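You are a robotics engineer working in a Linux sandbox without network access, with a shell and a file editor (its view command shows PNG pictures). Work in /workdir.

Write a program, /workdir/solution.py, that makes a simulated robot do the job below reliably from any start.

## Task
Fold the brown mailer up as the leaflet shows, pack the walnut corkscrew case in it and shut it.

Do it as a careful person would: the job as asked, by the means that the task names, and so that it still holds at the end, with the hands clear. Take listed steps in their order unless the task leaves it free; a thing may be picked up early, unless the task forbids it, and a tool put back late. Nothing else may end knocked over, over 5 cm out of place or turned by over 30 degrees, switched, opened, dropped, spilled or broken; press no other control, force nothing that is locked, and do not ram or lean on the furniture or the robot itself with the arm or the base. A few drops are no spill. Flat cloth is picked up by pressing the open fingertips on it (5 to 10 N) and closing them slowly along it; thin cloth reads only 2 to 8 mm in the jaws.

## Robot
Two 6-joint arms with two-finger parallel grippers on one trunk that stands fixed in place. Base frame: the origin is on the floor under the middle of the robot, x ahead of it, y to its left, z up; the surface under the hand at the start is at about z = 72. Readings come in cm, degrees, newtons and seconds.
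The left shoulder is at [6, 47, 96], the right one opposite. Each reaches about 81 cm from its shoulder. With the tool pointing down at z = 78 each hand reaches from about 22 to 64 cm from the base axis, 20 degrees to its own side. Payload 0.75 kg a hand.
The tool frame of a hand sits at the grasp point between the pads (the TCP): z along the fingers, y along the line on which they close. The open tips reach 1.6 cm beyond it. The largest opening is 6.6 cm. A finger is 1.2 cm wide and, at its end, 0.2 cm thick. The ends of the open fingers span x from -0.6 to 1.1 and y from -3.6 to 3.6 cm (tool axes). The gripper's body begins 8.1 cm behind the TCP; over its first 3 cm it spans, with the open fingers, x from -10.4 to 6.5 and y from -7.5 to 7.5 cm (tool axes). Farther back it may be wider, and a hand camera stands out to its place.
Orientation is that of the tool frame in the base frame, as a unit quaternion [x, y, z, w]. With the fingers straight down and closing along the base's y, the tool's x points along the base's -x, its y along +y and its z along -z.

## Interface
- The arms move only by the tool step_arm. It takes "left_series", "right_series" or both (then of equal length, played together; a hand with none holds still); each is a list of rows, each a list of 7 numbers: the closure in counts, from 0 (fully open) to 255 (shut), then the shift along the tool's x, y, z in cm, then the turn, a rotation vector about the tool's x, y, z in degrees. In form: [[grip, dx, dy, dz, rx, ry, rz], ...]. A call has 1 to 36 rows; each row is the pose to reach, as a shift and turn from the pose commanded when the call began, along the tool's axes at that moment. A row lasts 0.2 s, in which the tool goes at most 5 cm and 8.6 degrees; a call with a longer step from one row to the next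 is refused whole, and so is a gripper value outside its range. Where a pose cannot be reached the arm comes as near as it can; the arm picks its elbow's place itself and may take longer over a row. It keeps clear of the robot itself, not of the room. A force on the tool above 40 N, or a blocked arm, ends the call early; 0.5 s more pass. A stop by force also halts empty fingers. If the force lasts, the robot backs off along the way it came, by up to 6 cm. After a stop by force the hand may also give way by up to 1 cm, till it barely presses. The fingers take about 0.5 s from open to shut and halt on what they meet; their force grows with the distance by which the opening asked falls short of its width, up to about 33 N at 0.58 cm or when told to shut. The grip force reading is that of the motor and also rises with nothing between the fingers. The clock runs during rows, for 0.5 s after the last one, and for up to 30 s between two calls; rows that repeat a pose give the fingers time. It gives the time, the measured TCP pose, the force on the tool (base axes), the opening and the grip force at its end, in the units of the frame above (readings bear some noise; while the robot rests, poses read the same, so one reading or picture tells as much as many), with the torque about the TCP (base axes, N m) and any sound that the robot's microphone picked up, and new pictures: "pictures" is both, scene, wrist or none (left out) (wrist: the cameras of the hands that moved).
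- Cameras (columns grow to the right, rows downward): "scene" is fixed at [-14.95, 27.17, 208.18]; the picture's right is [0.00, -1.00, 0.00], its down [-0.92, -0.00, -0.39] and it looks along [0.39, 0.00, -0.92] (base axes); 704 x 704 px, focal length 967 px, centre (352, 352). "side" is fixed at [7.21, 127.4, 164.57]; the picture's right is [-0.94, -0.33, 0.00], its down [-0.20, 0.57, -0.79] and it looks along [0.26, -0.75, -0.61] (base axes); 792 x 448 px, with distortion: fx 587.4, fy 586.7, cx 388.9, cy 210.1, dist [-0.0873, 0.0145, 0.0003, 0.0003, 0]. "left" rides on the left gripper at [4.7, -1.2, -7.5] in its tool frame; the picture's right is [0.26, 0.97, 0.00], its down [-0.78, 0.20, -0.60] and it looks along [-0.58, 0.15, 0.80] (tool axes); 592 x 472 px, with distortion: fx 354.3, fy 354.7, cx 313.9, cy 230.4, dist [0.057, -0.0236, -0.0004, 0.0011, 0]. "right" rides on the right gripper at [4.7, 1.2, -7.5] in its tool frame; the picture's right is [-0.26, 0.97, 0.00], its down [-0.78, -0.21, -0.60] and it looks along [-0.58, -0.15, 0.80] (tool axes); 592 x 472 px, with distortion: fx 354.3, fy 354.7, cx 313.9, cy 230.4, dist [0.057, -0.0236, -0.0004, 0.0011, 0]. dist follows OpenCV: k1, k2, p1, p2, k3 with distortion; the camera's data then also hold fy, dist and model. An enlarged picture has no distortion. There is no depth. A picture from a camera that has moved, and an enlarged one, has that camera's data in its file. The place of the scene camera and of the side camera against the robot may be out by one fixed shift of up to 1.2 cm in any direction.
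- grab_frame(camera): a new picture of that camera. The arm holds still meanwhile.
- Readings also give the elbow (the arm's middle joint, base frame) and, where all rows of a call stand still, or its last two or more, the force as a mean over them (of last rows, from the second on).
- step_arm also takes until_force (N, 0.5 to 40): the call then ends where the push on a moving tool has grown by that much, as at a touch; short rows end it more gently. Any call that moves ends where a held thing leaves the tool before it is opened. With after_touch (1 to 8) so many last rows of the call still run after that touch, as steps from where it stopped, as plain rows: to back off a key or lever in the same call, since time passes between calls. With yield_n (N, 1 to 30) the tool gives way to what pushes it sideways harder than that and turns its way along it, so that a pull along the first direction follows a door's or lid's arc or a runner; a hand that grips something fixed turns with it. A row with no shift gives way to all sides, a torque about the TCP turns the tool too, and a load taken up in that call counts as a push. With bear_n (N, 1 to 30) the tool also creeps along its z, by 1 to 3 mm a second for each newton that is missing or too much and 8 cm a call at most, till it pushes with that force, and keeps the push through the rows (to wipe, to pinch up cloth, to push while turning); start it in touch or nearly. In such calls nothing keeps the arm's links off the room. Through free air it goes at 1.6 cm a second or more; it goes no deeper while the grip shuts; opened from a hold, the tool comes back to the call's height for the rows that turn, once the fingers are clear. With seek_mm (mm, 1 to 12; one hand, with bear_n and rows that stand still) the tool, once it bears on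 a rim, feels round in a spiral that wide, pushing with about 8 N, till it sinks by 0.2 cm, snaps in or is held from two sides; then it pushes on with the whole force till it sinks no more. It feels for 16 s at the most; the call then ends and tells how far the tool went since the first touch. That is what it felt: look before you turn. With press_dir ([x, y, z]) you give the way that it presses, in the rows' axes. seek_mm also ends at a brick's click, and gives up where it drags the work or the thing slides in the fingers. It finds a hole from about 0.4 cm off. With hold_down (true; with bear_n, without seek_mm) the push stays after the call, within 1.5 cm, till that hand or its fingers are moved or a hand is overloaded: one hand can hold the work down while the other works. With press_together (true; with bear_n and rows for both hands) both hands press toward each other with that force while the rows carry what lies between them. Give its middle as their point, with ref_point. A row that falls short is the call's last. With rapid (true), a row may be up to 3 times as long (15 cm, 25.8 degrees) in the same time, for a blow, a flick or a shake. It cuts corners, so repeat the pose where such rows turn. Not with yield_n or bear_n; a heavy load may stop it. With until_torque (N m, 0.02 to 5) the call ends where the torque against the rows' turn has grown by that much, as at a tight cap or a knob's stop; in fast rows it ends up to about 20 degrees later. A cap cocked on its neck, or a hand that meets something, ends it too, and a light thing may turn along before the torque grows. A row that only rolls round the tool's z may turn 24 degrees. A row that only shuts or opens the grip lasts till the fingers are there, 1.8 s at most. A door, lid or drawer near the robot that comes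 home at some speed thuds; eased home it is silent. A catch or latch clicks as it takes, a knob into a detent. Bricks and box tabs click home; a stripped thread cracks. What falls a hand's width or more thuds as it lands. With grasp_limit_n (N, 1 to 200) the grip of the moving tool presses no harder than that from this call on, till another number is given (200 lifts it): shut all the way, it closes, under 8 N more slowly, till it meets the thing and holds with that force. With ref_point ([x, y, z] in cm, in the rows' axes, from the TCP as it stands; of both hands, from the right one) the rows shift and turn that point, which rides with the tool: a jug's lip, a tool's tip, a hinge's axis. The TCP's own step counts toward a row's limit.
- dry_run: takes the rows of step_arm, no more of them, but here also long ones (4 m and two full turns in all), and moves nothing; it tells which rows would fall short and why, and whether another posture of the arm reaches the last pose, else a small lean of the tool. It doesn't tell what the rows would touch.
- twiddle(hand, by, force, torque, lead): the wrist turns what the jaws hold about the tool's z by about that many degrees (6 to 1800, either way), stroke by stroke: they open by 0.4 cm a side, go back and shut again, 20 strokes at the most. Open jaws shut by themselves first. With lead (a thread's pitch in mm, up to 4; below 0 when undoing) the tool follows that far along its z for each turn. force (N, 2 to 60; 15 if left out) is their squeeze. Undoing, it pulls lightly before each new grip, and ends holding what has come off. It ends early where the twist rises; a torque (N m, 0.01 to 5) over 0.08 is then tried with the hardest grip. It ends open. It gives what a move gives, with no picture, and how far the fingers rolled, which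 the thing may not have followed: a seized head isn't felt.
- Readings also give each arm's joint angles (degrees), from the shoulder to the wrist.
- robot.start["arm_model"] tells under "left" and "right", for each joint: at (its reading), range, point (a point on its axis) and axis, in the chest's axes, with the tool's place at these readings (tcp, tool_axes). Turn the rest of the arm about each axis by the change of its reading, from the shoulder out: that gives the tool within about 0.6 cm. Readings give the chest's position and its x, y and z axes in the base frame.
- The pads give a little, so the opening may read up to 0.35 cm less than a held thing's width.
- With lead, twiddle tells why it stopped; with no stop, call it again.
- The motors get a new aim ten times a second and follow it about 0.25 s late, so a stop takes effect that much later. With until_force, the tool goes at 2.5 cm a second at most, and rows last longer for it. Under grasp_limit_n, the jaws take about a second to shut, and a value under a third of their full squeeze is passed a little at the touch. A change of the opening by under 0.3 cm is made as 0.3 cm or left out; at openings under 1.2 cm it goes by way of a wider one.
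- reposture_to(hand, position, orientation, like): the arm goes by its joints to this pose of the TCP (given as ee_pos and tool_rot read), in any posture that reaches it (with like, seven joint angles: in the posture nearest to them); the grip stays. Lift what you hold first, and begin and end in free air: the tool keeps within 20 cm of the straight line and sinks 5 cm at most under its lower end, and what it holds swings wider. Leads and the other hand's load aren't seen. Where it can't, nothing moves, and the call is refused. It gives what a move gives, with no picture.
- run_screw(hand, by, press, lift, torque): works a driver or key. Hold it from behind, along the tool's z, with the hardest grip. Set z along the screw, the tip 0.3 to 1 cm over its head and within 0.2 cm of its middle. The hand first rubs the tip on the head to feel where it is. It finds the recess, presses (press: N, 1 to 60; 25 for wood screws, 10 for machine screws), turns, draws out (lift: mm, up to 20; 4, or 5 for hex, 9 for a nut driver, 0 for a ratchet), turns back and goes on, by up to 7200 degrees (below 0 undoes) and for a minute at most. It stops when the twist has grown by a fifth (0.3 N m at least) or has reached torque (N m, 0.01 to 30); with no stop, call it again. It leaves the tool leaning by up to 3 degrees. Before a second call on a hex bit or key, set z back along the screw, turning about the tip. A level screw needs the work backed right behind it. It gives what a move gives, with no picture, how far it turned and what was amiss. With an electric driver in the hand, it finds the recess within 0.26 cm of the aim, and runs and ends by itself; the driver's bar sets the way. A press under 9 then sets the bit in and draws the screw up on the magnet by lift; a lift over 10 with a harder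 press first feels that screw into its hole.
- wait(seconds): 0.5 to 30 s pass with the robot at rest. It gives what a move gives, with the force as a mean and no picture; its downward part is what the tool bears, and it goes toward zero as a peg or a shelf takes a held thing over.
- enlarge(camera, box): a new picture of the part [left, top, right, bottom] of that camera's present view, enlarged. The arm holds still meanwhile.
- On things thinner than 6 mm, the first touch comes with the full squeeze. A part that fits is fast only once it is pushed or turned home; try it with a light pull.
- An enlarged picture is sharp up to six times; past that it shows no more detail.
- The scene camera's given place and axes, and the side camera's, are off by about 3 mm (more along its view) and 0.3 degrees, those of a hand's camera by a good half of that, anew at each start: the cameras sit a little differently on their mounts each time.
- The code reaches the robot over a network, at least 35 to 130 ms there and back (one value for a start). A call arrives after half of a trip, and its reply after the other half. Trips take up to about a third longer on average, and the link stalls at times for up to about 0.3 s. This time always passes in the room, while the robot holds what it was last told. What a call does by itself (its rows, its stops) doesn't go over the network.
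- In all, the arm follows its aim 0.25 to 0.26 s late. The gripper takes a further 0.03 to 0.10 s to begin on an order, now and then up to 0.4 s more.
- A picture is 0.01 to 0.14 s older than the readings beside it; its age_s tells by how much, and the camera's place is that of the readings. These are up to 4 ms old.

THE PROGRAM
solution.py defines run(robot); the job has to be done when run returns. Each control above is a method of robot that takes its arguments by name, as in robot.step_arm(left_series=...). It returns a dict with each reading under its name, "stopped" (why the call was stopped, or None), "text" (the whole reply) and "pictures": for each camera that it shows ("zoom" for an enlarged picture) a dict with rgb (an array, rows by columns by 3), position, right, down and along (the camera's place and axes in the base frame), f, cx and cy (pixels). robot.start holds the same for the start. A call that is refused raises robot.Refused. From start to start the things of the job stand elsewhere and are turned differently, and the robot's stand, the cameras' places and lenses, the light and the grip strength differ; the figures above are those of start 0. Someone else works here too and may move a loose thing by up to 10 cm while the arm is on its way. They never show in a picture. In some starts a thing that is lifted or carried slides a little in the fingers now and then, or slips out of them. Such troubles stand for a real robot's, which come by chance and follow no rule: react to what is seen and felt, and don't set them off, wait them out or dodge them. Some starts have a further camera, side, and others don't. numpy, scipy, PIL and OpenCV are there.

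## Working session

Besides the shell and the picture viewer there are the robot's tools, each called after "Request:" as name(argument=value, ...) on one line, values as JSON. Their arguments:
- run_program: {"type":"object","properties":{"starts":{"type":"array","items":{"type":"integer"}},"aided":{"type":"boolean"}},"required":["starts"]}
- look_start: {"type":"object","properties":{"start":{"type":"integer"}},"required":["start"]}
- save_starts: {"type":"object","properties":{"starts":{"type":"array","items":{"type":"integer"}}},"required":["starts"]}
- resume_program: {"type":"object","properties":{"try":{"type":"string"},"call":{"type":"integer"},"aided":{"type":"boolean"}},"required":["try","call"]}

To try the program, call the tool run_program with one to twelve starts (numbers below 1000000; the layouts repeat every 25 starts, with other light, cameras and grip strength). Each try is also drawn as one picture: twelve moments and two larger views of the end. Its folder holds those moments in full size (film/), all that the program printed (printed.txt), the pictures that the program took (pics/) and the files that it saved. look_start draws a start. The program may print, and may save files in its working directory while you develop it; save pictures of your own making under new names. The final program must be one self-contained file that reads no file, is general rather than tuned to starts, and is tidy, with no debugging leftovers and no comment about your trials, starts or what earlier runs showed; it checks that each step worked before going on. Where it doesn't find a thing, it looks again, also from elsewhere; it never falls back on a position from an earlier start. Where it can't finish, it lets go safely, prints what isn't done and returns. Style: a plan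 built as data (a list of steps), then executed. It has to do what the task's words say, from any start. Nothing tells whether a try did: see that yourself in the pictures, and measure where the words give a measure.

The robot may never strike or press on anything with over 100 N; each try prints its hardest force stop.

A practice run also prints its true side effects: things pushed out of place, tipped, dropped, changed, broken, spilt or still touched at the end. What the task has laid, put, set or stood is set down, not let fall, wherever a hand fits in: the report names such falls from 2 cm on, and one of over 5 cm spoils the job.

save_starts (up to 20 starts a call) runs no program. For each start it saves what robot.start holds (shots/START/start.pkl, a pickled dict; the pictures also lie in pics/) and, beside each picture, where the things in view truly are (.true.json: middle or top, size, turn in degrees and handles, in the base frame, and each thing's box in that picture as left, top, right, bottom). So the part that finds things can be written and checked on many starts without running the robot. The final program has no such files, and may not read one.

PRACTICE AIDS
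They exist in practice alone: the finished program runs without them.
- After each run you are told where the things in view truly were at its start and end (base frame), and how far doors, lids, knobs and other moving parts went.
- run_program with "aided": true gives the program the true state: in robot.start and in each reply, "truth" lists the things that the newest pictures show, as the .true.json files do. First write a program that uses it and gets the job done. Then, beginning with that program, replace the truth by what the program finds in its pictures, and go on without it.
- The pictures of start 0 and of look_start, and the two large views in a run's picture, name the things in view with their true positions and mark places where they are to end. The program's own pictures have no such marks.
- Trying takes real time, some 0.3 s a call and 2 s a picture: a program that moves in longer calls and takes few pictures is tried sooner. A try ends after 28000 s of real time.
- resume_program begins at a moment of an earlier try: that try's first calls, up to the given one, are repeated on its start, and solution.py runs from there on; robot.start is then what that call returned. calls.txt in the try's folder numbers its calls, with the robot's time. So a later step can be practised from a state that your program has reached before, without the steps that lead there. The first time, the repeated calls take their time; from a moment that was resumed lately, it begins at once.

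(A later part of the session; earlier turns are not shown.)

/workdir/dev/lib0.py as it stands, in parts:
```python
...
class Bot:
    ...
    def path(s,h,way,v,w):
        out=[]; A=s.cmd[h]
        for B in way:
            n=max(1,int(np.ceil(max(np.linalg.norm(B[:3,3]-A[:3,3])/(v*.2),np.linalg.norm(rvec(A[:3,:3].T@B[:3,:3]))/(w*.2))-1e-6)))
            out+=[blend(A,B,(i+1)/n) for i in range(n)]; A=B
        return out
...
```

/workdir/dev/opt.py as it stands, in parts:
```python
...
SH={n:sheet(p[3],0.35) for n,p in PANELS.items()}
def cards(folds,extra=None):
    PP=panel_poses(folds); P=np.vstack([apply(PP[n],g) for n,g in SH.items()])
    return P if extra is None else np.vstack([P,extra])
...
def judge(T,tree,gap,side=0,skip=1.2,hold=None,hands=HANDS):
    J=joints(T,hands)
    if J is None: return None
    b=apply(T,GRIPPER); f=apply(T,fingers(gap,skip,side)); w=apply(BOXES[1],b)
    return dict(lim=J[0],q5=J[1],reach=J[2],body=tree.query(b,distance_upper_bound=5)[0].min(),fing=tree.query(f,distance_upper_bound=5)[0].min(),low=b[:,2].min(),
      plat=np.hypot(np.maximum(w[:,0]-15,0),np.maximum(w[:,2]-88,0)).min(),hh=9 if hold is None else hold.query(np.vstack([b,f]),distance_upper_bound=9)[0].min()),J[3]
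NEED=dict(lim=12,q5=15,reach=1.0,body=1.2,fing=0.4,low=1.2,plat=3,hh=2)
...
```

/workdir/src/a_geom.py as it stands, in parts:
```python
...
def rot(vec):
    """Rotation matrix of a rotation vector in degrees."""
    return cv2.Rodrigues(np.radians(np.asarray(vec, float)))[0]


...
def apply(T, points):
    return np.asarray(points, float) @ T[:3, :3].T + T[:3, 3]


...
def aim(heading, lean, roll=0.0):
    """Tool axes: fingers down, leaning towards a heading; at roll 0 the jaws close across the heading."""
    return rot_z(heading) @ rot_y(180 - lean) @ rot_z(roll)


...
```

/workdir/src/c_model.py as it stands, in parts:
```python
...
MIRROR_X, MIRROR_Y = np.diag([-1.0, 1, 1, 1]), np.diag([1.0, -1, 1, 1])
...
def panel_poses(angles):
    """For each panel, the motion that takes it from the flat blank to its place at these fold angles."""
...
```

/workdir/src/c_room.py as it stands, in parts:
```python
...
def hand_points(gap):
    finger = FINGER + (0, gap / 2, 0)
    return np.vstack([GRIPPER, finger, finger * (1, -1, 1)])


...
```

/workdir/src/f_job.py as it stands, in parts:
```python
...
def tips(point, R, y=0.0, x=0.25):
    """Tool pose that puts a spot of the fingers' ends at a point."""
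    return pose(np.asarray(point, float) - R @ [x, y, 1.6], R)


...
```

```bash
cd /workdir && cat src/d_see.py src/e_eyes.py dev/devlib.py dev/e23.py dev/e24.py dev/e7.py dev/opt.py dev/fake.py
```

```text
# ---------------------------------------------------------------- pictures

class View:
    """A picture with its camera."""

    def __init__(self, picture):
        self.rgb = np.asarray(picture["rgb"])
        self.f = np.array([picture["f"], picture.get("fy", picture["f"])])
        self.centre = np.array([picture["cx"], picture["cy"]]) - 0.5
        self.dist = picture.get("dist")
        axes = np.stack([picture["right"], picture["down"], picture["along"]], 1)
        self.pose = pose(picture["position"], Rotation.from_matrix(axes).as_matrix())
        self.size = np.array(self.rgb.shape[1::-1])
        image = cv2.GaussianBlur(self.rgb.astype(np.float32), (0, 0), 0.8)
        self.light = image.mean(2)
        self.warm = np.log((image[..., 0] + 6) / (image[..., 1] + 6))

    def project(self, points, camera=None):
        c = apply(inv(self.pose if camera is None else camera), points)
        depth = np.maximum(c[..., 2], 0.3 * np.linalg.norm(c, axis=-1))
        x, y = c[..., 0] / depth, c[..., 1] / depth
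        if self.dist is not None:
            k1, k2, p1, p2, k3 = self.dist
            r = np.minimum(x * x + y * y, 2.0)
            g = 1 + r * (k1 + r * (k2 + r * k3))
            x, y = x * g + 2 * p1 * x * y + p2 * (r + 2 * x * x), y * g + p1 * (r + 2 * y * y) + 2 * p2 * x * y
        return np.stack([x, y], -1) * self.f + self.centre

    def inside(self, uv, margin=3):
        return np.all((uv > margin) & (uv < self.size - margin), -1)

    @staticmethod
    def at(image, uv):
        return map_coordinates(image, [uv[..., 1], uv[..., 0]], order=1, mode="nearest")


HALF_OUTLINE = [
    (0, -8.88), (0.55, -9.0), (0.9, -9.35), (1.07, -9.95), (8.6, -9.95), (8.6, -9.78), (10.75, -9.65), (13.28, -8.2),
    (13.28, -5.87), (12.9, -5.48), (13.72, -5.33), (13.72, -4.93), (14.3, -4.9), (18.97, -4.62), (18.97, -1),
    (19.25, -0.8), (19.25, 0.8), (18.97, 1), (18.97, 4.62), (14.3, 4.9), (13.72, 4.93), (13.72, 5.33), (12.9, 5.48),
    (13.28, 5.87), (13.28, 8.2), (10.75, 9.65), (8.6, 9.78), (8.6, 9.95), (7.8, 10), (7.8, 10.2), (8.4, 10.35),
    (9.2, 10.8), (10, 11.7), (10.8, 13), (11.63, 14.45), (11.63, 17.9), (7.8, 19.3), (7.8, 20), (7.27, 20),
    (7.27, 22.1), (7.1, 22.95), (6.68, 23.56), (6.05, 24), (5.2, 24.15), (0, 24.15)]
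OUTLINE = np.array(HALF_OUTLINE + [(-x, y) for x, y in HALF_OUTLINE[-2:0:-1]])
SLOTS = [np.array([(x - 0.235, -1.08), (x - 0.235, 1.08), (x + 0.235, 1.08), (x + 0.235, -1.08)]) for x in (-8.2, 8.2)]


def edge_points(polygons, height, step=0.3):
    """Points along the longer edges of polygons, with their outward normals."""
    points, normals = [], []
    for corners in polygons:
        for a, b in zip(corners, np.roll(corners, -1, 0)):
            length = np.linalg.norm(b - a)
            n = int(length / step) if length > 0.7 else 0
            for k in range(n):
                points.append([*(a + (b - a) * (k + 0.5) / n), height])
                normals.append([(b - a)[1] / length, (a - b)[0] / length, 0])
    return np.array(points), np.array(normals)


BLANK_EDGE = edge_points([OUTLINE] + SLOTS, CARD)


def plan_view(view, height, scale):
    """Pixels of a grid of table places, with the grid's first corner."""
    corner = np.array([5.0, -45.0])
    x, y = np.meshgrid(np.arange(0, 80, 1 / scale), np.arange(0, 105, 1 / scale))
    uv = view.project(np.stack([x + corner[0], y + corner[1], np.full_like(x, height)], -1))
    return uv, corner


def table_tone(warm, light):
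    """The commonest tone among the greenest parts: that of the table."""
    tones = warm[light > 0.6 * np.median(light)]
    tones = tones[tones < np.percentile(tones, 10) + 0.08]
    return np.median(tones)


def search_blank(view):
    """Rough pose of the flat blank, and how well its outline matches."""
    scale = 2
    uv, corner = plan_view(view, TABLE + CARD, scale)
    seen = view.inside(uv)
    warm, light = view.at(view.warm, uv), view.at(view.light, uv)
    tone = warm - table_tone(warm[seen], light[seen])
    score = ((tone > 0.27) & (tone < 0.65)).astype(np.float32) - (tone < 0.07) * (light > 0.7 * np.median(light[seen]))
    score = cv2.copyMakeBorder((score * seen).astype(np.float32), 60, 60, 60, 60, cv2.BORDER_CONSTANT)
    best = (-1, None)
    for yaw in range(0, 360, 3):
        inner = np.zeros((121, 121), np.uint8)
        cv2.fillPoly(inner, [np.int32((OUTLINE @ rot_z(yaw)[:2, :2].T * scale + 60) * 16)], 1, shift=4)
        ring = cv2.dilate(inner, np.ones((9, 9), np.uint8)) - inner
        shape = (inner / inner.sum() - ring / ring.sum()).astype(np.float32) / 2
        _, top, _, where = cv2.minMaxLoc(cv2.matchTemplate(score, shape, cv2.TM_CCORR))
        if top > best[0]:
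            best = (top, flat(*(corner + np.array(where) / scale), yaw))
    return best[1], best[0]


def find_edges(view, camera, points, normals, reach):
    """Where the board truly ends near each model point: the points used, their pixels and the edges' normals."""
    uv = view.project(points, camera)
    along = view.project(points + 0.02 * np.cross([0, 0, 1], normals), camera) - uv
    across = along[:, ::-1] * [1, -1] / (np.linalg.norm(along, axis=1)[:, None] + 1e-9)
    across *= np.sign(((view.project(points + 0.02 * normals, camera) - uv) * across).sum(1))[:, None]
    rays = points - camera[:3, 3]
    use = np.flatnonzero(view.inside(uv) & (rays @ camera[:3, 2] > 0.6 * np.linalg.norm(rays, axis=1)))
    if len(use) < 10:
        return use[:0], uv[:0], across[:0]
    steps = np.arange(-reach - 5, reach + 5.1, 0.5)
    line = uv[use, None] + steps[None, :, None] * across[use, None]
    warm, light = view.at(view.warm, line), view.at(view.light, line)
    red = np.maximum(warm - np.percentile(warm, 5) - 0.15, 0) * light
    fall = red[:, 8:-12] - red[:, 12:-8]
    fall = fall * (warm[:, :-20] - warm[:, 20:] > 0.2) * (light[:, 20:] > 0.45 * light[:, :-20])
    k = np.clip(fall.argmax(1), 1, fall.shape[1] - 2)
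    a, b, c = (fall[np.arange(len(k)), k + i] for i in (-1, 0, 1))
    offset = steps[10:-10][k] + 0.6 + 0.25 * np.clip((a - c) / np.minimum(a - 2 * b + c, -1e-6), -1, 1)
    good = b > 0.06 * np.median(light[:, :-20])
    return use[good], (uv[use] + offset[:, None] * across[use])[good], across[use][good]


def fit_outline(view, camera_of, spread, reaches):
    """Fit the parameters of a camera pose in the blank's frame to the blank's outline."""
    points, normals = BLANK_EDGE
    x, found = np.zeros(len(spread)), None
    for reach in reaches:
        use, uv, across = found = find_edges(view, camera_of(x), points, normals, reach)
        if len(use) < 25:
            return None

        def misfit(x):
            return np.r_[((view.project(points[use], camera_of(x)) - uv) * across).sum(1), x / spread]

        fit = least_squares(misfit, x, loss="cauchy", f_scale=max(0.7, reach / 5))
        x, close = fit.x, np.abs(fit.fun[:len(use)]) < 1.2
    return x, (points[found[0][close]], found[1][close], found[2][close])


# ---------------------------------------------------------------- looking and calibrating

class Eyes:
    """Finds things with the scene camera and calibrates the arms against the flat blank."""

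    def __init__(self, rig):
        self.rig, self.robot = rig, rig.robot
        self.scene = View(rig.robot.start["pictures"]["scene"])
        self.camera = self.scene.pose       # the scene camera's pose, corrected once the blank is measured
        self.sights = {h: [] for h in HANDS}

    def grab(self):
        view = View(self.robot.grab_frame(camera="scene")["pictures"]["scene"])
        view.pose = self.camera
        return view

    def zoom(self, points):
        """An enlarged picture of the part of the scene that holds these points."""
        uv = self.scene.project(points, self.camera)
        middle, half = (uv.max(0) + uv.min(0)) / 2, (uv.max(0) - uv.min(0)).max() / 2 + 8
        half = min(max(half, self.scene.size.min() / 12), self.scene.size.min() / 2)
        middle = np.clip(middle, half, self.scene.size - half)
        box = [int(v) for v in (*(middle - half), *(middle + half))]
        view = View(self.robot.enlarge(camera="scene", box=box)["pictures"]["zoom"])
        view.pose = self.camera
        return view

    def find_blank(self, first=False):
        """Pose of the flat blank."""
        rough, match = search_blank(self.grab())
        if match < 0.5:
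            raise Failed("the flat mailer is not in sight")
        view = self.zoom(apply(rough, np.c_[OUTLINE, np.zeros(len(OUTLINE))]))

        def placed(x):
            return rough @ pose((x[0], x[1], 0), rot_z(x[2]))

        def camera(x):
            return pose(x[3] * view.pose[:3, 2]) @ view.pose if first else view.pose

        fit = fit_outline(view, lambda x: inv(placed(x)) @ camera(x), np.array([2, 2, 5, 1.0]), (20, 8, 4, 2))
        if fit is None:
            raise Failed("the mailer's outline is not clear")
        self.camera = camera(fit[0])
        return placed(fit[0])

    def sight(self, hand, blank):
        """Take a picture of the blank from the hand and add it to the arm's calibration."""
        arm = self.rig.arms[hand]
        view = View(self.robot.grab_frame(camera=hand)["pictures"][hand])
        mount = inv(arm.read) @ view.pose
        guess = inv(blank) @ arm.true() @ mount @ nudge(arm.mount)
        if len(self.sights[hand]) < 2:
            guess = self.line_up(view, guess)
        fit = fit_outline(view, lambda x: guess @ nudge(x), np.array([1, 1, 1, 3, 3, 3.0]), (30, 15, 7, 3, 2))
        if fit is None or len(fit[1][0]) < 60:
            return False
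        points, uv, across = fit[1]
        self.sights[hand].append((view, arm.q, arm.read, mount, apply(blank, points), uv, across))
        self.calibrate(hand)
        return True

    @staticmethod
    def line_up(view, camera):
        """Turn a badly known camera till the blank's outline lies between board and table."""
        points, normals = BLANK_EDGE[0][:-14:3], BLANK_EDGE[1][:-14:3]
        tone = view.warm - table_tone(view.warm[::4, ::4], view.light[::4, ::4])
        score = ((tone > 0.25) * 1.0 - (tone < 0.1)) * (view.light > 0.45 * np.percentile(view.light, 80))

        def match(C):
            inner, outer = view.project(points - 0.6 * normals, C), view.project(points + 0.6 * normals, C)
            seen = view.inside(inner) & view.inside(outer)
            return (view.at(score, inner[seen]) - view.at(score, outer[seen])).sum()

        steps = np.arange(-9, 9.1, 1.5)
        return max((camera @ pose(R=rot([a, b, c])) for a in steps for b in steps for c in (-5, -2.5, 0, 2.5, 5)), key=match)

    def calibrate(self, hand):
        arm = self.rig.arms[hand]
        spread = np.array([1, 1, 1, 3, 3, 3, 1, 1, 0.6, 0.15, 0.15, 0.15, 0.2, 0.2, 0.2])

        def misfit(x):
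            arm.offset, arm.shift, arm.mount = x[:6], x[6:9], x[9:15]
            out = [x[:15] / spread, x[15:] / np.tile([0.04, 0.04, 0.04, 0.12, 0.12, 0.12], len(self.sights[hand]))]
            for own, (view, q, read, mount, points, uv, across) in zip(x[15:].reshape(-1, 6), self.sights[hand]):
                camera = arm.true_at(q, read) @ mount @ nudge(arm.mount) @ nudge(own)
                out.append(((view.project(points, camera) - uv) * across).sum(1) / 1.5)
            return np.concatenate(out)

        start = np.r_[arm.offset, arm.shift, arm.mount, np.zeros(6 * len(self.sights[hand]))]
        fit = least_squares(misfit, start, max_nfev=8)
        misfit(fit.x)
        self.residual = fit.x[15:].reshape(-1, 6)


def survey_poses(arm, blank):
    """Poses from which the hand's camera sees the blank, with the wrist turned various ways."""
    middle = apply(blank, [0, 4, 0])
    ray = middle - arm.shoulder
    heading = degrees(atan2(ray[1], ray[0]))
    poses = []
    for back, height, lean, roll in ((12, 21, 0, 0), (8, 16, 10, 55), (7, 12, 25, 0), (8, 16, 10, -55), (6, 19, -12, 0)):
        R = aim(heading, lean, roll)
        for nearer in range(0, 24, 3):
            T = pose(middle + back * unit(R[:, 0] * [1, 1, 0]) - nearer * unit(ray * [1, 1, 0]) + [0, 0, height], R)
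            T[0, 3] = max(T[0, 3], 25)
            if arm.solve(pose(2 * unit(ray)) @ T) is not None:
                poses.append(T)
                break
    return poses


def parked(hand):
    return pose((29, -SIDE[hand] * 33, TABLE + 32), aim(SIDE[hand] * 31, 0))


import pickle, time, os
np.set_printoptions(precision=2, suppress=True, linewidth=200)
LOG=[]
def say(*a):
    LOG.append(' '.join(str(x) for x in a))
    open('log.txt','a').write(LOG[-1]+'\n')
SHORT={'brown mailer '+k:v for k,v in {'front wall':'F','back wall':'B','lid':'lid','tuck flap':'tuck','left front ear':'lfe','right front ear':'rfe','left back ear':'lbe','right back ear':'rbe','left outer wall':'lo','left wall top':'lt','left inner wall':'li','right outer wall':'ro','right wall top':'rt','right inner wall':'ri','left lid wing':'lw','right lid wing':'rw'}.items()}
def angles(reply,least=1,hide=()):
    T=reply.get('truth') or []
    m=[t for t in T if t['name']=='brown mailer']
    return ' '.join(f"{SHORT[t['name']]}={t['now']:.0f}" for t in sorted(T,key=lambda t:t['name']) if t["name"] in SHORT and SHORT[t["name"]] not in hide and abs(t['now'])>=least)+(f" @{m[0]['centre'][0]},{m[0]['centre'][1]} {m[0]['yaw']:.0f} t{m[0].get('tilt')}" if m else '')
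def snap(rig,eyes,name,centre,half=16,cams=('scene','side')):
    for cam in cams:
        c=rig.robot.start['pictures'][cam] if cam in rig.robot.start.get('pictures',{}) else CAMS[cam]
        v=View(c); uv=v.project(np.array(centre,float)); r=v.f[0]*half/np.linalg.norm(centre-v.pose[:3,3]); W,H=v.size; rx=r*W/H
        u=np.clip(uv[0],rx,W-rx); w=np.clip(uv[1],r,H-r)
        rep=rig.robot.enlarge(camera=cam,box=[int(u-rx),int(w-r),int(u+rx),int(w+r)])
        cv2.imwrite(f'{name}_{cam}.png',rep['pictures']['zoom']['rgb'][:,:,::-1])
    return rep
CAMS={}
def save_state(name,rig,eyes,**kw):
    st=dict(arms=rig.arms,camera=eyes.camera,cams={k:dict(v) for k,v in (rig.robot.start['pictures'] if not CAMS else CAMS).items()},kw=kw)
    st['arms']={h:dict(a.__dict__) for h,a in rig.arms.items()}
    pickle.dump(st,open(name+'.pkl','wb'))
    say('saved',name,'t',rig.reply['time'])
def load_state(path,robot):
    st=pickle.load(open(path,'rb')); CAMS.update(st['cams'])
    rig=Rig.__new__(Rig); rig.robot=robot; rig.reply=robot.start; rig.arms={}
    for h,d in st['arms'].items():
        a=Arm.__new__(Arm); a.braced=False; a.lag=np.array([0.15, 0.75, 0.3, 0.35, 0.3, 0.3]); a.sag=np.array([0, 0.25, -0.1, 0, 0.1, 0]); a.__dict__.update(d); rig.arms[h]=a
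        if 'opening' not in d: a.opening=6.6*(1-d['grip']/255)
        if path<'/workdir/runs/019': a.lag=np.array([0.11, 0.65, 0.43, 0.16, 0.23, 0.16]); a.sag=np.array([0, 0.03, -0.04, 0, 0.08, 0])
    eyes=Eyes.__new__(Eyes); eyes.rig=rig; eyes.robot=robot; eyes.scene=View(CAMS['scene']); eyes.camera=st['camera']; eyes.sights={h:[] for h in HANDS}
    return rig,eyes,st['kw']
TIP=np.array([0.25,0,1.6])
def tip(p,R,off=TIP): return pose(np.asarray(p,float)-R@off,R)
def wsnap(rig,h,name,off,half=70):
    """enlarged wrist picture round a tool point"""
    sg=-SIDE[h]
    right=np.array([.26*sg,.97,0]); down=np.array([-.78,.2*sg,-.6]); along=np.array([-.58,.15*sg,.8]); d=np.array(off)-[4.7,-1.2*sg,-7.5]
    u=354*(d@right)/(d@along)+314; v=354*(d@down)/(d@along)+230
    u=np.clip(u,half*1.25,592-half*1.25); v=np.clip(v,half,472-half)
    r=rig.robot.enlarge(camera=h,box=[int(u-half*1.25),int(v-half),int(u+half*1.25),int(v+half)])
    cv2.imwrite(f'{name}_w.png',r['pictures']['zoom']['rgb'][:,:,::-1]); return r
NAMES={'front wall':'front','back wall':'back','lid':'lid','tuck flap':'tuck'}
for h in HANDS:
    for a,b in (('front ear','front ear'),('back ear','back ear'),('outer wall','outer'),('wall top','top'),('inner wall','inner'),('lid wing','wing')): NAMES[f'{h} {a}']=f'{h} {b}'
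def truth_box(reply):
    T={t['name']:t for t in reply.get('truth') or []}
    P=[];Q=[]
    ang={NAMES[k[13:]]:t['now'] for k,t in T.items() if k[13:] in NAMES}
    if 'brown mailer' not in T: return None,ang
    m=T['brown mailer']; return flat(*m['centre'][:2],m['yaw']),ang
class DevJob(Job):
    D=np.eye(4); n=0; hide=()
    def note(self,tag,hands=('right',),y=0):
        out=[]; f=lambda v:'('+' '.join(f'{x:.1f}' for x in v)+')'
        for hand in hands:
            a=self.rig.arms[hand]; T=inv(self.box)@a.true(); G=inv(self.box)@(self.world(hand,self.aimed) if hasattr(self,'aimed') and tag not in('off','tilted') else a.true_at(a.goal))
            if tag!='off': out.append(f"{hand[0].upper()} miss{f(apply(T,TIP)-apply(G,TIP))} g{a.gap:.1f} F{np.linalg.norm(a.force):.0f}")
        H=getattr(self,'holder',None)
        if H and H[0] not in hands:
            a=self.rig.arms[H[0]]; out.append(f"H{f(self.box[:3,:3].T@(apply(a.true(),TIP)-apply(H[1],TIP)))} F{np.linalg.norm(a.force):.0f}")
        say(f"{self.rig.reply['time']:.0f}s",tag,*out,angles(self.rig.reply,2,self.hide),(self.rig.reply['stopped'] or '')[:90],self.rig.reply.get('sound') or '')
        if tag in self.pics: self.n+=1; wsnap(self.rig,hands[0],f'{self.n:02d}{tag}',self.pics[tag],getattr(self,'half',45))
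    pics={}
    def truth(self,pic=True):
        if pic: r=self.rig.robot.grab_frame(camera='scene')
        else: r=self.rig.reply
        B,ang=truth_box(r); self.angles.update(ang)
        if B is not None: self.box=pose(self.D[:3,3])@B
    def snap(self,name,c=(0,0,5),half=16,cams=('side',)):
        self.n+=1; snap(self.rig,self.eyes,f'{self.n:02d}{name}',apply(self.box,c),half,cams)
    def save(self,name):
        self.rig.take(self.rig.robot.wait(seconds=0.5))
        save_state(name,self.rig,self.eyes,**{k:v for k,v in self.__dict__.items() if k not in('rig','eyes')})
def load_job(path,robot):
    rig,eyes,kw=load_state('/workdir/runs/'+path+'.pkl',robot); j=DevJob(rig,eyes); j.__dict__.update(kw); j.n=0; j.slow=0; return j
def spy(rig):
    play=rig.play; data=[]
    def f(paths,*a,**k):
        try: ok=play(paths,*a,**k)
        except Failed as e: say('STOP',str(e)[:150],{h:np.round(a.force) for h,a in rig.arms.items()},angles(rig.reply,2)); raise
        odd=[l for l in rig.reply['text'].split('\n') if l.strip() and not l.startswith(('time:','left_','right_','chest ','left joints','right joints','truth','stops so far'))]
        if odd: say('   TXT',' | '.join(odd)[:400])
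        for h in paths:
            arm=rig.arms[h]; data.append((h,arm.q.copy(),arm.lead(arm.goal),arm.force.copy(),np.array(rig.reply[h+'_torque']),arm.shoulder,ok))
        pickle.dump(data,open('spy.pkl','wb')); return ok
    rig.play=f
ASIDE=pose((24,-1,16),aim(180,25,0))
def run(robot):
    j=load_job('048_start2/s4',robot); rig=j.rig; spy(rig); j.truth()
    for hand in ('left','right'):
        j.swing((hand,),ASIDE); j.truth()
        j.grip_front(other(hand))
        if hand=='left': j.slide(flat(37.5,3.5,-90)); j.note('slid',('right',)); j.truth()
        j.fold_ear(hand,'back')
        j.fold_ear(hand,'front')
        if hand=='left': j.release_front()
    j.nudge_back('right')
    j.save('s5'); j.hide=('lfe','lbe','lid')
    j.lift_side('right'); j.truth(); j.save('s6')
    j.roll_side('right'); j.snap('end',half=12); j.save('s7')
def run(robot):
    j=load_job('050_start2/s6',robot); rig=j.rig; spy(rig); j.truth()
    j.pics={'t160':(0,0,1),'clamp':(0,0,1),'rock':(0,0,1)}; j.half=130
    j.roll_side('right'); j.save('s7')
def run(robot):
    rig=Rig(robot); eyes=Eyes(rig); j=DevJob(rig,eyes)
    rig.swing({h:parked(h) for h in HANDS})
    B=eyes.find_blank(first=True); say(B[:3,3],yaw_of(B))
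    for h in HANDS:
        arm=rig.arms[h]
        for T in survey_poses(arm,B):
            rig.swing({h:T}); ok=eyes.sight(h,B)
        say(h,arm.offset,arm.shift)
        rig.swing({h:parked(h)})
    j.box=B; Bt,_=truth_box(robot.grab_frame(camera='scene')); j.D=pose(B[:3,3]-Bt[:3,3]); say('D',j.D[:3,3],yaw_of(Bt))
    for h in ('right','left'):
        j.press(h,2,0); j.note('press',h); say(rig.reply['text'])
        low=apply(j.here(h),[-.3,0,1.6])[2]; say('low',low); rig.arms[h].shift[2]-=low-CARD+0.05
        if h=='left':
            G=flat(33,7,-90); T=rig.arms[h].true_at(rig.arms[h].goal)
            rig.move({h:G@inv(B)@T},speed=6); j.box=G; j.note('slid',h)
        j.lift_off(h); rig.swing({h:parked(h)})
    j.box=eyes.find_blank(); say(j.box[:3,3],yaw_of(j.box))
    j.save('s1')
"""orientation search for a list of stations: best(stations,...) ; station=(point,folds,gap,y,x)"""
import sys,pickle,numpy as np,itertools
sys.path.insert(0,'/workdir')
from solution import *
from scipy.spatial import cKDTree
ST=pickle.load(open('/workdir/shots/2/start.pkl','rb'))
ARMS={h:Arm(h,ST) for h in HANDS}
BOXES=[flat(37.5,3.5,-90),flat(36.5,5,-87),flat(38.5,2.5,-92)]
SH={n:sheet(p[3],0.35) for n,p in PANELS.items()}
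def cards(folds,extra=None):
    PP=panel_poses(folds); P=np.vstack([apply(PP[n],g) for n,g in SH.items()])
    return P if extra is None else np.vstack([P,extra])
FIN=np.array([(.25+sx*min(.55+.26*d,2.5),t*min(.2+.36*d,2.8),1.6-d) for d in np.arange(0,9.7,.5) for sx in(-1,-.5,0,.5,1) for t in(0,.5,1)])
def fingers(gap,skip=1.2,side=0):
    A=FIN+(0,gap/2,0); B=A*(1,-1,1); k=FIN[:,2]<1.6-skip
    return np.vstack([A[k] if side>=0 else A,B[k] if side<=0 else B])
def joints(T,hands=HANDS):
    lim=q5=reach=99; out={}
    for h in hands:
        a=ARMS[h]
        for B in BOXES:
            W=B@(T if h=='right' else MIRROR_X@T@MIRROR_Y); q=a.solve(W)
            if q is None: return None
            out.setdefault(h,q)
            lim=min(lim,(q-a.range[:,0])[3:].min(),(a.range[:,1]-q)[3:].min()); q5=min(q5,abs(q[4]))
            reach=min(reach,a.upper+a.fore-0.8-np.linalg.norm(W[:3,3]-a.tool*W[:3,2]-a.shoulder))
    return lim,q5,reach,out
def judge(T,tree,gap,side=0,skip=1.2,hold=None,hands=HANDS):
    J=joints(T,hands)
    if J is None: return None
    b=apply(T,GRIPPER); f=apply(T,fingers(gap,skip,side)); w=apply(BOXES[1],b)
    return dict(lim=J[0],q5=J[1],reach=J[2],body=tree.query(b,distance_upper_bound=5)[0].min(),fing=tree.query(f,distance_upper_bound=5)[0].min(),low=b[:,2].min(),
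      plat=np.hypot(np.maximum(w[:,0]-15,0),np.maximum(w[:,2]-88,0)).min(),hh=9 if hold is None else hold.query(np.vstack([b,f]),distance_upper_bound=9)[0].min()),J[3]
NEED=dict(lim=12,q5=15,reach=1.0,body=1.2,fing=0.4,low=1.2,plat=3,hh=2)
def best(stations,H=range(90,271,10),L=range(0,61,6),Ro=range(-180,180,15),hold=None,n=6,skip=1.2,hands=HANDS,extra=None,need={},make=aim):
    need={**NEED,**need}
    trees=[cKDTree(cards(s[1],extra)) for s in stations]; hold=None if hold is None else cKDTree(apply(MIRROR_X@hold[0]@MIRROR_Y,hand_points(hold[1]))); res=[]
    for h,l,r in itertools.product(H,L,Ro):
        R=make(h,l,r); m={}
        for (p,_,gap,y,x),tree in zip(stations,trees):
            o=judge(tips(p,R,y,x),tree,gap,np.sign(y) if gap>1 else 0,skip,hold,hands)
            if o is None: m=None; break
            m={k:min(v,m.get(k,99)) for k,v in o[0].items()}
            if min(m[k]/need[k] for k in m)<0.3: m=None; break
        if m: sc=sorted(m[k]/need[k] for k in m); res.append((min(sc[0],1.6)+0.1*min(sc[1],2),(h,l,r),m,o[1]))
    res.sort(key=lambda t:-t[0])
    for sc,o,m,q in res[:n]: print(f'{sc:.2f}',o,*[f'{k}={v:.1f}' for k,v in m.items() if v<2*need[k]],*[h[0]+str(np.round(v[3:]).astype(int).tolist()) for h,v in q.items()])
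    return res
def show(tag,station,R,hold=None,skip=1.2,hands=HANDS,extra=None):
    p,f,gap,y,x=station; hold=None if hold is None else cKDTree(apply(MIRROR_X@hold[0]@MIRROR_Y,hand_points(hold[1])))
    o=judge(tips(p,R,y,x),cKDTree(cards(f,extra)),gap,np.sign(y) if gap>1 else 0,skip,hold,hands)
    print(tag,'none' if o is None else ' '.join([f'{k}={v:.1f}' for k,v in o[0].items() if v<1.6*NEED[k]]+[h[0]+str(np.round(v[3:]).astype(int).tolist()) for h,v in o[1].items()]))
"""offline kinematic run of solution.py from a saved state; hh/low/plat: commanded poses; HH/card/fing: intended poses"""
import sys,pickle,numpy as np,os
sys.path.insert(0,'/workdir'); os.chdir('/tmp')
import solution as S
from solution import *
from scipy.spatial import cKDTree
def cloud():
    P=[]
    def box(x0,x1,y0,y1,z0,z1,d=0.8):
        g=np.stack(np.meshgrid(*[np.linspace(a,b,max(2,int((b-a)/d)+1)) for a,b in((x0,x1),(y0,y1),(z0,z1))]),-1).reshape(-1,3); P.append(g)
    box(-3,3.5,-7.5,7.5,-11,-8.1); box(-4,4,-4,4,-20,-11,1.6); box(-11.5,-3,-2.8,2.8,-14,-8.5,1.2); box(3,6.5,-3,3,-10,-6.5)
    return np.vstack(P)
BODY=cloud()
def fingers(gap,start=0):
    return np.array([(.25+sx*min(.55+.26*d,2.5),sy*(gap/2+t*min(.2+.36*d,2.8)),1.6-d) for d in np.arange(start,9.7,.4) for sx in(-1,0,1) for sy in(-1,1) for t in(0,1)])
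GRID={}
for n,(_,_,_,o) in PANELS.items():
    o=np.array(o,np.float32); g=np.stack(np.meshgrid(np.arange(o[:,0].min(),o[:,0].max(),.4),np.arange(o[:,1].min(),o[:,1].max(),.4)),-1).reshape(-1,2)
    g=[p for p in g if cv2.pointPolygonTest(o,tuple(map(float,p)),False)>=0]+[a+(b-a)*s for a,b in zip(o,np.roll(o,-1,0)) for s in np.linspace(0,1,25)]
    GRID[n]=np.c_[np.array(g),np.full(len(g),.15)]
class Fake:
    start={}; Refused=Exception
    def __getattr__(s,n): return lambda **k: dict(time=0,text='',stopped=None,pictures={},truth=[])
W0=dict(hh=99,low=99,plat=99,q5=99,dq=0,HH=99,card=99,fing=99,Hcard=99); W=dict(W0); WHO={}
def least(k,v,who=None):
    if v<W[k]: W[k]=v; WHO[k]=who
def play(rig,paths,gaps=None,free=False,**o):
    n=max(len(p) for p in paths.values()); gaps=gaps if isinstance(gaps,dict) else dict.fromkeys(paths,gaps)
    for i in range(n):
        for h,p in paths.items():
            a=rig.arms[h]; q=p[min(i,len(p)-1)]; W['dq']=max(W['dq'],np.abs(q-a.goal).max()); a.goal=a.q=q; a.read=a.forward(q)
            if gaps.get(h) is not None: a.gap=a.opening=float(np.clip(np.broadcast_to(gaps[h],n)[i],0,6.6))
            b=apply(a.true(),BODY); least('low',b[:,2].min()-72); least('q5',abs(q[4]))
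            least('plat',np.hypot(np.maximum(b[:,0]-15,0),np.maximum(b[:,2]-88,0)).min())
            if free and J and not (J[0].holder and J[0].holder[0]==h):
                card(J[0],a.true(),a.gap,J[0].angles,'card','fing',None,1.2)
            elif J and not INS and len(paths)==1: card(J[0],a.true(),a.gap,J[0].angles,'card','fing',None,2.5)
        C=[apply(a.true(),np.vstack([BODY,fingers(a.gap)])) for a in rig.arms.values()]
        least('hh',cKDTree(C[0]).query(C[1])[0].min(),'free' if free else None)
    rig.reply=dict(time=0,text='',stopped=None); return True
def card(j,T,gap,folds,kb,kf,skip,start):
    PP=panel_poses(folds); M=inv(j.box)@T; tb=cKDTree(apply(M,BODY)); tf=cKDTree(apply(M,fingers(gap,start)))
    for n,g in GRID.items():
        P=apply(PP[n],g)
        if P[:,2].max()<.6: continue
        least(kb,tb.query(P)[0].min(),n)
        if n!=skip: least(kf,tf.query(P)[0].min(),n)
INS=[]; J=[]; LAST=[None,{}]; FOLDS={}; KEEP=[]
_on=S.on_panel; _tips=S.tips; _stroke=S.Job.stroke; _init=S.Job.__init__
def on_panel_(n,a,*r,**k): LAST[:]=n,dict(a); return _on(n,a,*r,**k)
def tips_(*a,**k): T=_tips(*a,**k); FOLDS[id(T)]=tuple(LAST); KEEP.append(T); return T
def mir(n,h): return n if h=='right' or n is None else n.replace('right','@').replace('left','right').replace('@','left')
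def stroke(j,hand,way,*a,**k):
    j.slow=0
    for T,gap,_ in way:
        if id(T) not in FOLDS: continue
        n,f=FOLDS[id(T)]; folds={**j.angles,**{mir(k,hand):v for k,v in f.items()}}; A=j.world(hand,T)
        card(j,A,gap,folds,'card','fing',mir(n,hand),0)
        if j.holder:
            g=j.rig.arms[j.holder[0]].gap; card(j,j.holder[1],g,folds,'Hcard','Hcard',None,1.2)
            least('HH',cKDTree(apply(A,np.vstack([BODY,fingers(gap)]))).query(apply(j.holder[1],np.vstack([BODY,fingers(g)])))[0].min())
    INS.append(1); _stroke(j,hand,way,*a,**k); INS.clear()
def init(j,*a): _init(j,*a); J[:]=[j]
S.on_panel=on_panel_; S.tips=tips_; S.Job.stroke=stroke; S.Job.__init__=init
S.Rig.play=play; S.Rig.take=lambda s,r:r
def note(self,tag,hands=('right',),*a,**k):
    if W==W0: return
    print(f'{tag:7s}',*[h[0]+str(np.round(self.rig.arms[h].goal).astype(int)).replace('  ',' ') for h in hands],*[f"{k}={v:.1f}"+(f"({WHO[k]})" if WHO.get(k) and v<2.5 else '') for k,v in W.items() if v!=W0[k] and (v<6 or k=='q5' and v<25) != (k=='dq') and (k!='dq' or v>12)]); W.update(W0); WHO.clear()
S.DevJob.note=note; S.DevJob.snap=S.DevJob.save=S.DevJob.truth=lambda *a,**k:None; S.spy=lambda r:None; S.say=lambda *a:None; S.wsnap=lambda *a,**k:None
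try: S.run(Fake())
except Failed as e: print('FAILED',e); import traceback; traceback.print_exc(limit=-4)
```

View /workdir/start0/pics/000_scene.png

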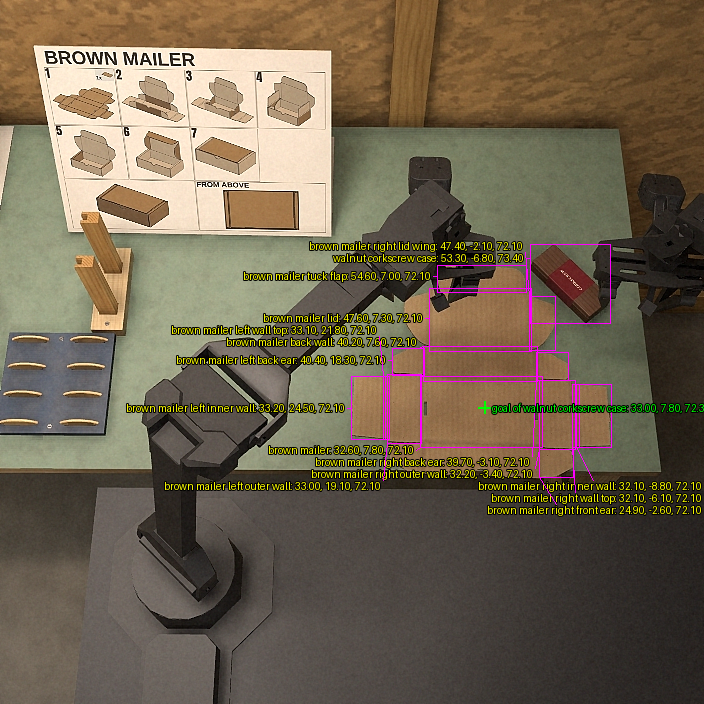

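```bash
cd /workdir && cat > /tmp/o5.py <<'E'
import sys; sys.path.insert(0,'/workdir/dev')
from opt import *
folds={'front':88,'back':88,'left front ear':90,'right front ear':90,'left back ear':90,'right back ear':90,'right outer':90,'right top':90,'right inner':90}
# worker (mirrored) poses
def clamp(lean,gap=1.0): return tips((9.0,-1.5,1.1),rot((12,0,0))@aim(180,lean,-90),gap/2)
for lean in (-7,):
  for p in ((4,-5.15,2.7),(5,-5.15,3.0),(3,-5.15,2.7)):
    print(p)
    tree=cKDTree(cards({k:v for k,v in folds.items()}))
    hold=cKDTree(apply(MIRROR_X@clamp(lean)@MIRROR_Y,hand_points(1)))
    side=cKDTree(np.vstack([apply(panel_poses(folds)[n],SH[n]) for n in SH if n.startswith('right') or n in('lid','tuck','back')]))
    for l in (10,16,22,28,34):
      for r in (0,180):
        o=judge(tips(p,aim(180,l,r)),side,2.0,0,0,hold)
        print(l,r,None if o is None else ' '.join([f'{k}={v:.1f}' for k,v in o[0].items() if v<2*NEED[k]]+[h[0]+str(np.round(v[3:]).astype(int).tolist()) for h,v in o[1].items()]))
E
python3 /tmp/o5.py; cat runs/051_start2/log.txt | cut -c1-200
```

```text
(4, -5.15, 2.7)
10 0 hh=0.4 l[9, 39, -43] r[7, 48, -36]
10 180 hh=0.5 l[10, 39, 136] r[7, 47, 144]
16 0 q5=29.2 hh=0.4 l[18, 32, -53] r[14, 40, -42]
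16 180 q5=28.6 hh=0.3 l[19, 32, 126] r[14, 39, 137]
22 0 q5=23.5 hh=0.4 l[32, 27, -67] r[23, 32, -52]
22 180 q5=23.0 hh=0.8 l[33, 26, 112] r[24, 32, 127]
28 0 q5=20.4 hh=0.9 l[51, 24, -87] r[38, 27, -67]
28 180 q5=20.1 hh=1.8 l[52, 23, 92] r[39, 26, 111]
34 0 q5=21.3 fing=0.6 hh=2.4 l[72, 24, -109] r[58, 24, -88]
34 180 q5=21.4 fing=0.6 hh=2.9 l[74, 24, 69] r[60, 23, 90]
(5, -5.15, 3.0)
10 0 hh=0.5 l[10, 39, -44] r[7, 47, -37]
10 180 hh=0.3 l[10, 38, 135] r[7, 46, 143]
16 0 q5=28.8 hh=0.5 l[19, 32, -54] r[14, 39, -44]
16 180 q5=28.2 hh=0.8 l[20, 31, 125] r[14, 38, 136]
22 0 q5=23.3 hh=0.4 l[33, 27, -69] r[24, 32, -54]
22 180 q5=22.8 hh=1.8 l[34, 26, 110] r[25, 31, 125]
28 0 q5=20.5 fing=0.5 hh=1.9 l[52, 24, -89] r[39, 26, -69]
28 180 q5=20.3 fing=0.5 hh=2.8 l[53, 24, 90] r[40, 26, 109]
34 0 q5=21.7 fing=0.1 hh=3.2 l[73, 24, -111] r[59, 24, -90]
34 180 q5=21.8 fing=0.1 hh=3.9 l[75, 24, 67] r[61, 23, 88]
(3, -5.15, 2.7)
10 0 hh=0.3 l[9, 40, -42] r[7, 49, -35]
10 180 hh=0.4 l[9, 40, 137] r[7, 48, 145]
16 0 hh=0.1 l[18, 33, -51] r[13, 41, -41]
16 180 q5=29.5 hh=0.2 l[18, 33, 128] r[13, 40, 138]
22 0 q5=24.1 hh=0.3 l[31, 28, -65] r[22, 33, -50]
22 180 q5=23.6 hh=0.4 l[31, 27, 114] r[23, 33, 129]
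28 0 q5=20.6 hh=0.2 l[49, 24, -84] r[36, 27, -65]
28 180 q5=20.3 hh=0.9 l[50, 24, 94] r[37, 27, 114]
34 0 q5=20.9 hh=1.5 l[71, 24, -106] r[56, 24, -85]
34 180 q5=21.0 hh=1.9 l[72, 24, 72] r[57, 24, 93]
365s t160 R miss(-0.1 0.2 0.2) g2.4 F8 H(-0.5 0.2 -0.1) F25 B=86 F=90 rbe=92 rfe=94 ri=58 ro=90 rt=98 @37.2,4.7 -90 t0  
367s clamp R miss(-0.0 0.3 0.5) g1.9 F26 H(-0.5 0.2 -0.1) F25 B=86 F=90 rbe=90 rfe=90 ri=80 ro=90 rt=83 @37.3,4.7 -90 t0  
368s rock R miss(0.2 0.9 0.3) g0.9 F18 H(-0.6 0.3 -0.1) F25 B=86 F=90 rbe=90 rfe=90 ri=111 ro=90 rt=70 @37.6,4.9 -88 t0  
370s rock R miss(-0.2 0.5 0.4) g1.4 F20 H(-0.4 0.2 -0.1) F19 B=86 F=90 rbe=89 rfe=89 ri=110 ro=90 rt=64 @37.4,4.6 -89 t1  
372s rock R miss(-0.1 0.5 0.3) g1.8 F20 H(-0.3 0.1 -0.1) F20 B=86 F=90 rbe=89 rfe=89 ri=111 ro=89 rt=56 @37.3,4.5 -89 t1  
374s rock R miss(0.6 0.5 0.2) g0.8 F25 H(-0.3 0.1 -0.1) F21 B=86 F=90 rbe=90 rfe=90 ri=105 ro=90 rt=76 @37.3,4.5 -89 t0  
376s rock R miss(-0.0 0.4 0.1) g1.4 F23 H(-0.2 0.0 -0.0) F17 B=86 F=90 rbe=89 rfe=89 ri=107 ro=90 rt=72 @37.2,4.4 -89 t0  
   TXT heard: click
378s rock R miss(0.5 0.3 0.1) g0.8 F24 H(-0.2 0.0 -0.1) F20 B=88 F=90 rbe=90 rfe=90 ri=99 ro=90 rt=81 @37.1,4.3 -90 t0  
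383s off H(-0.2 0.0 -0.1) F19 B=88 F=90 rbe=89 rfe=89 ri=99 ro=90 rt=80 @37.2,4.4 -89 t0  
saved s7 t 384.5
```

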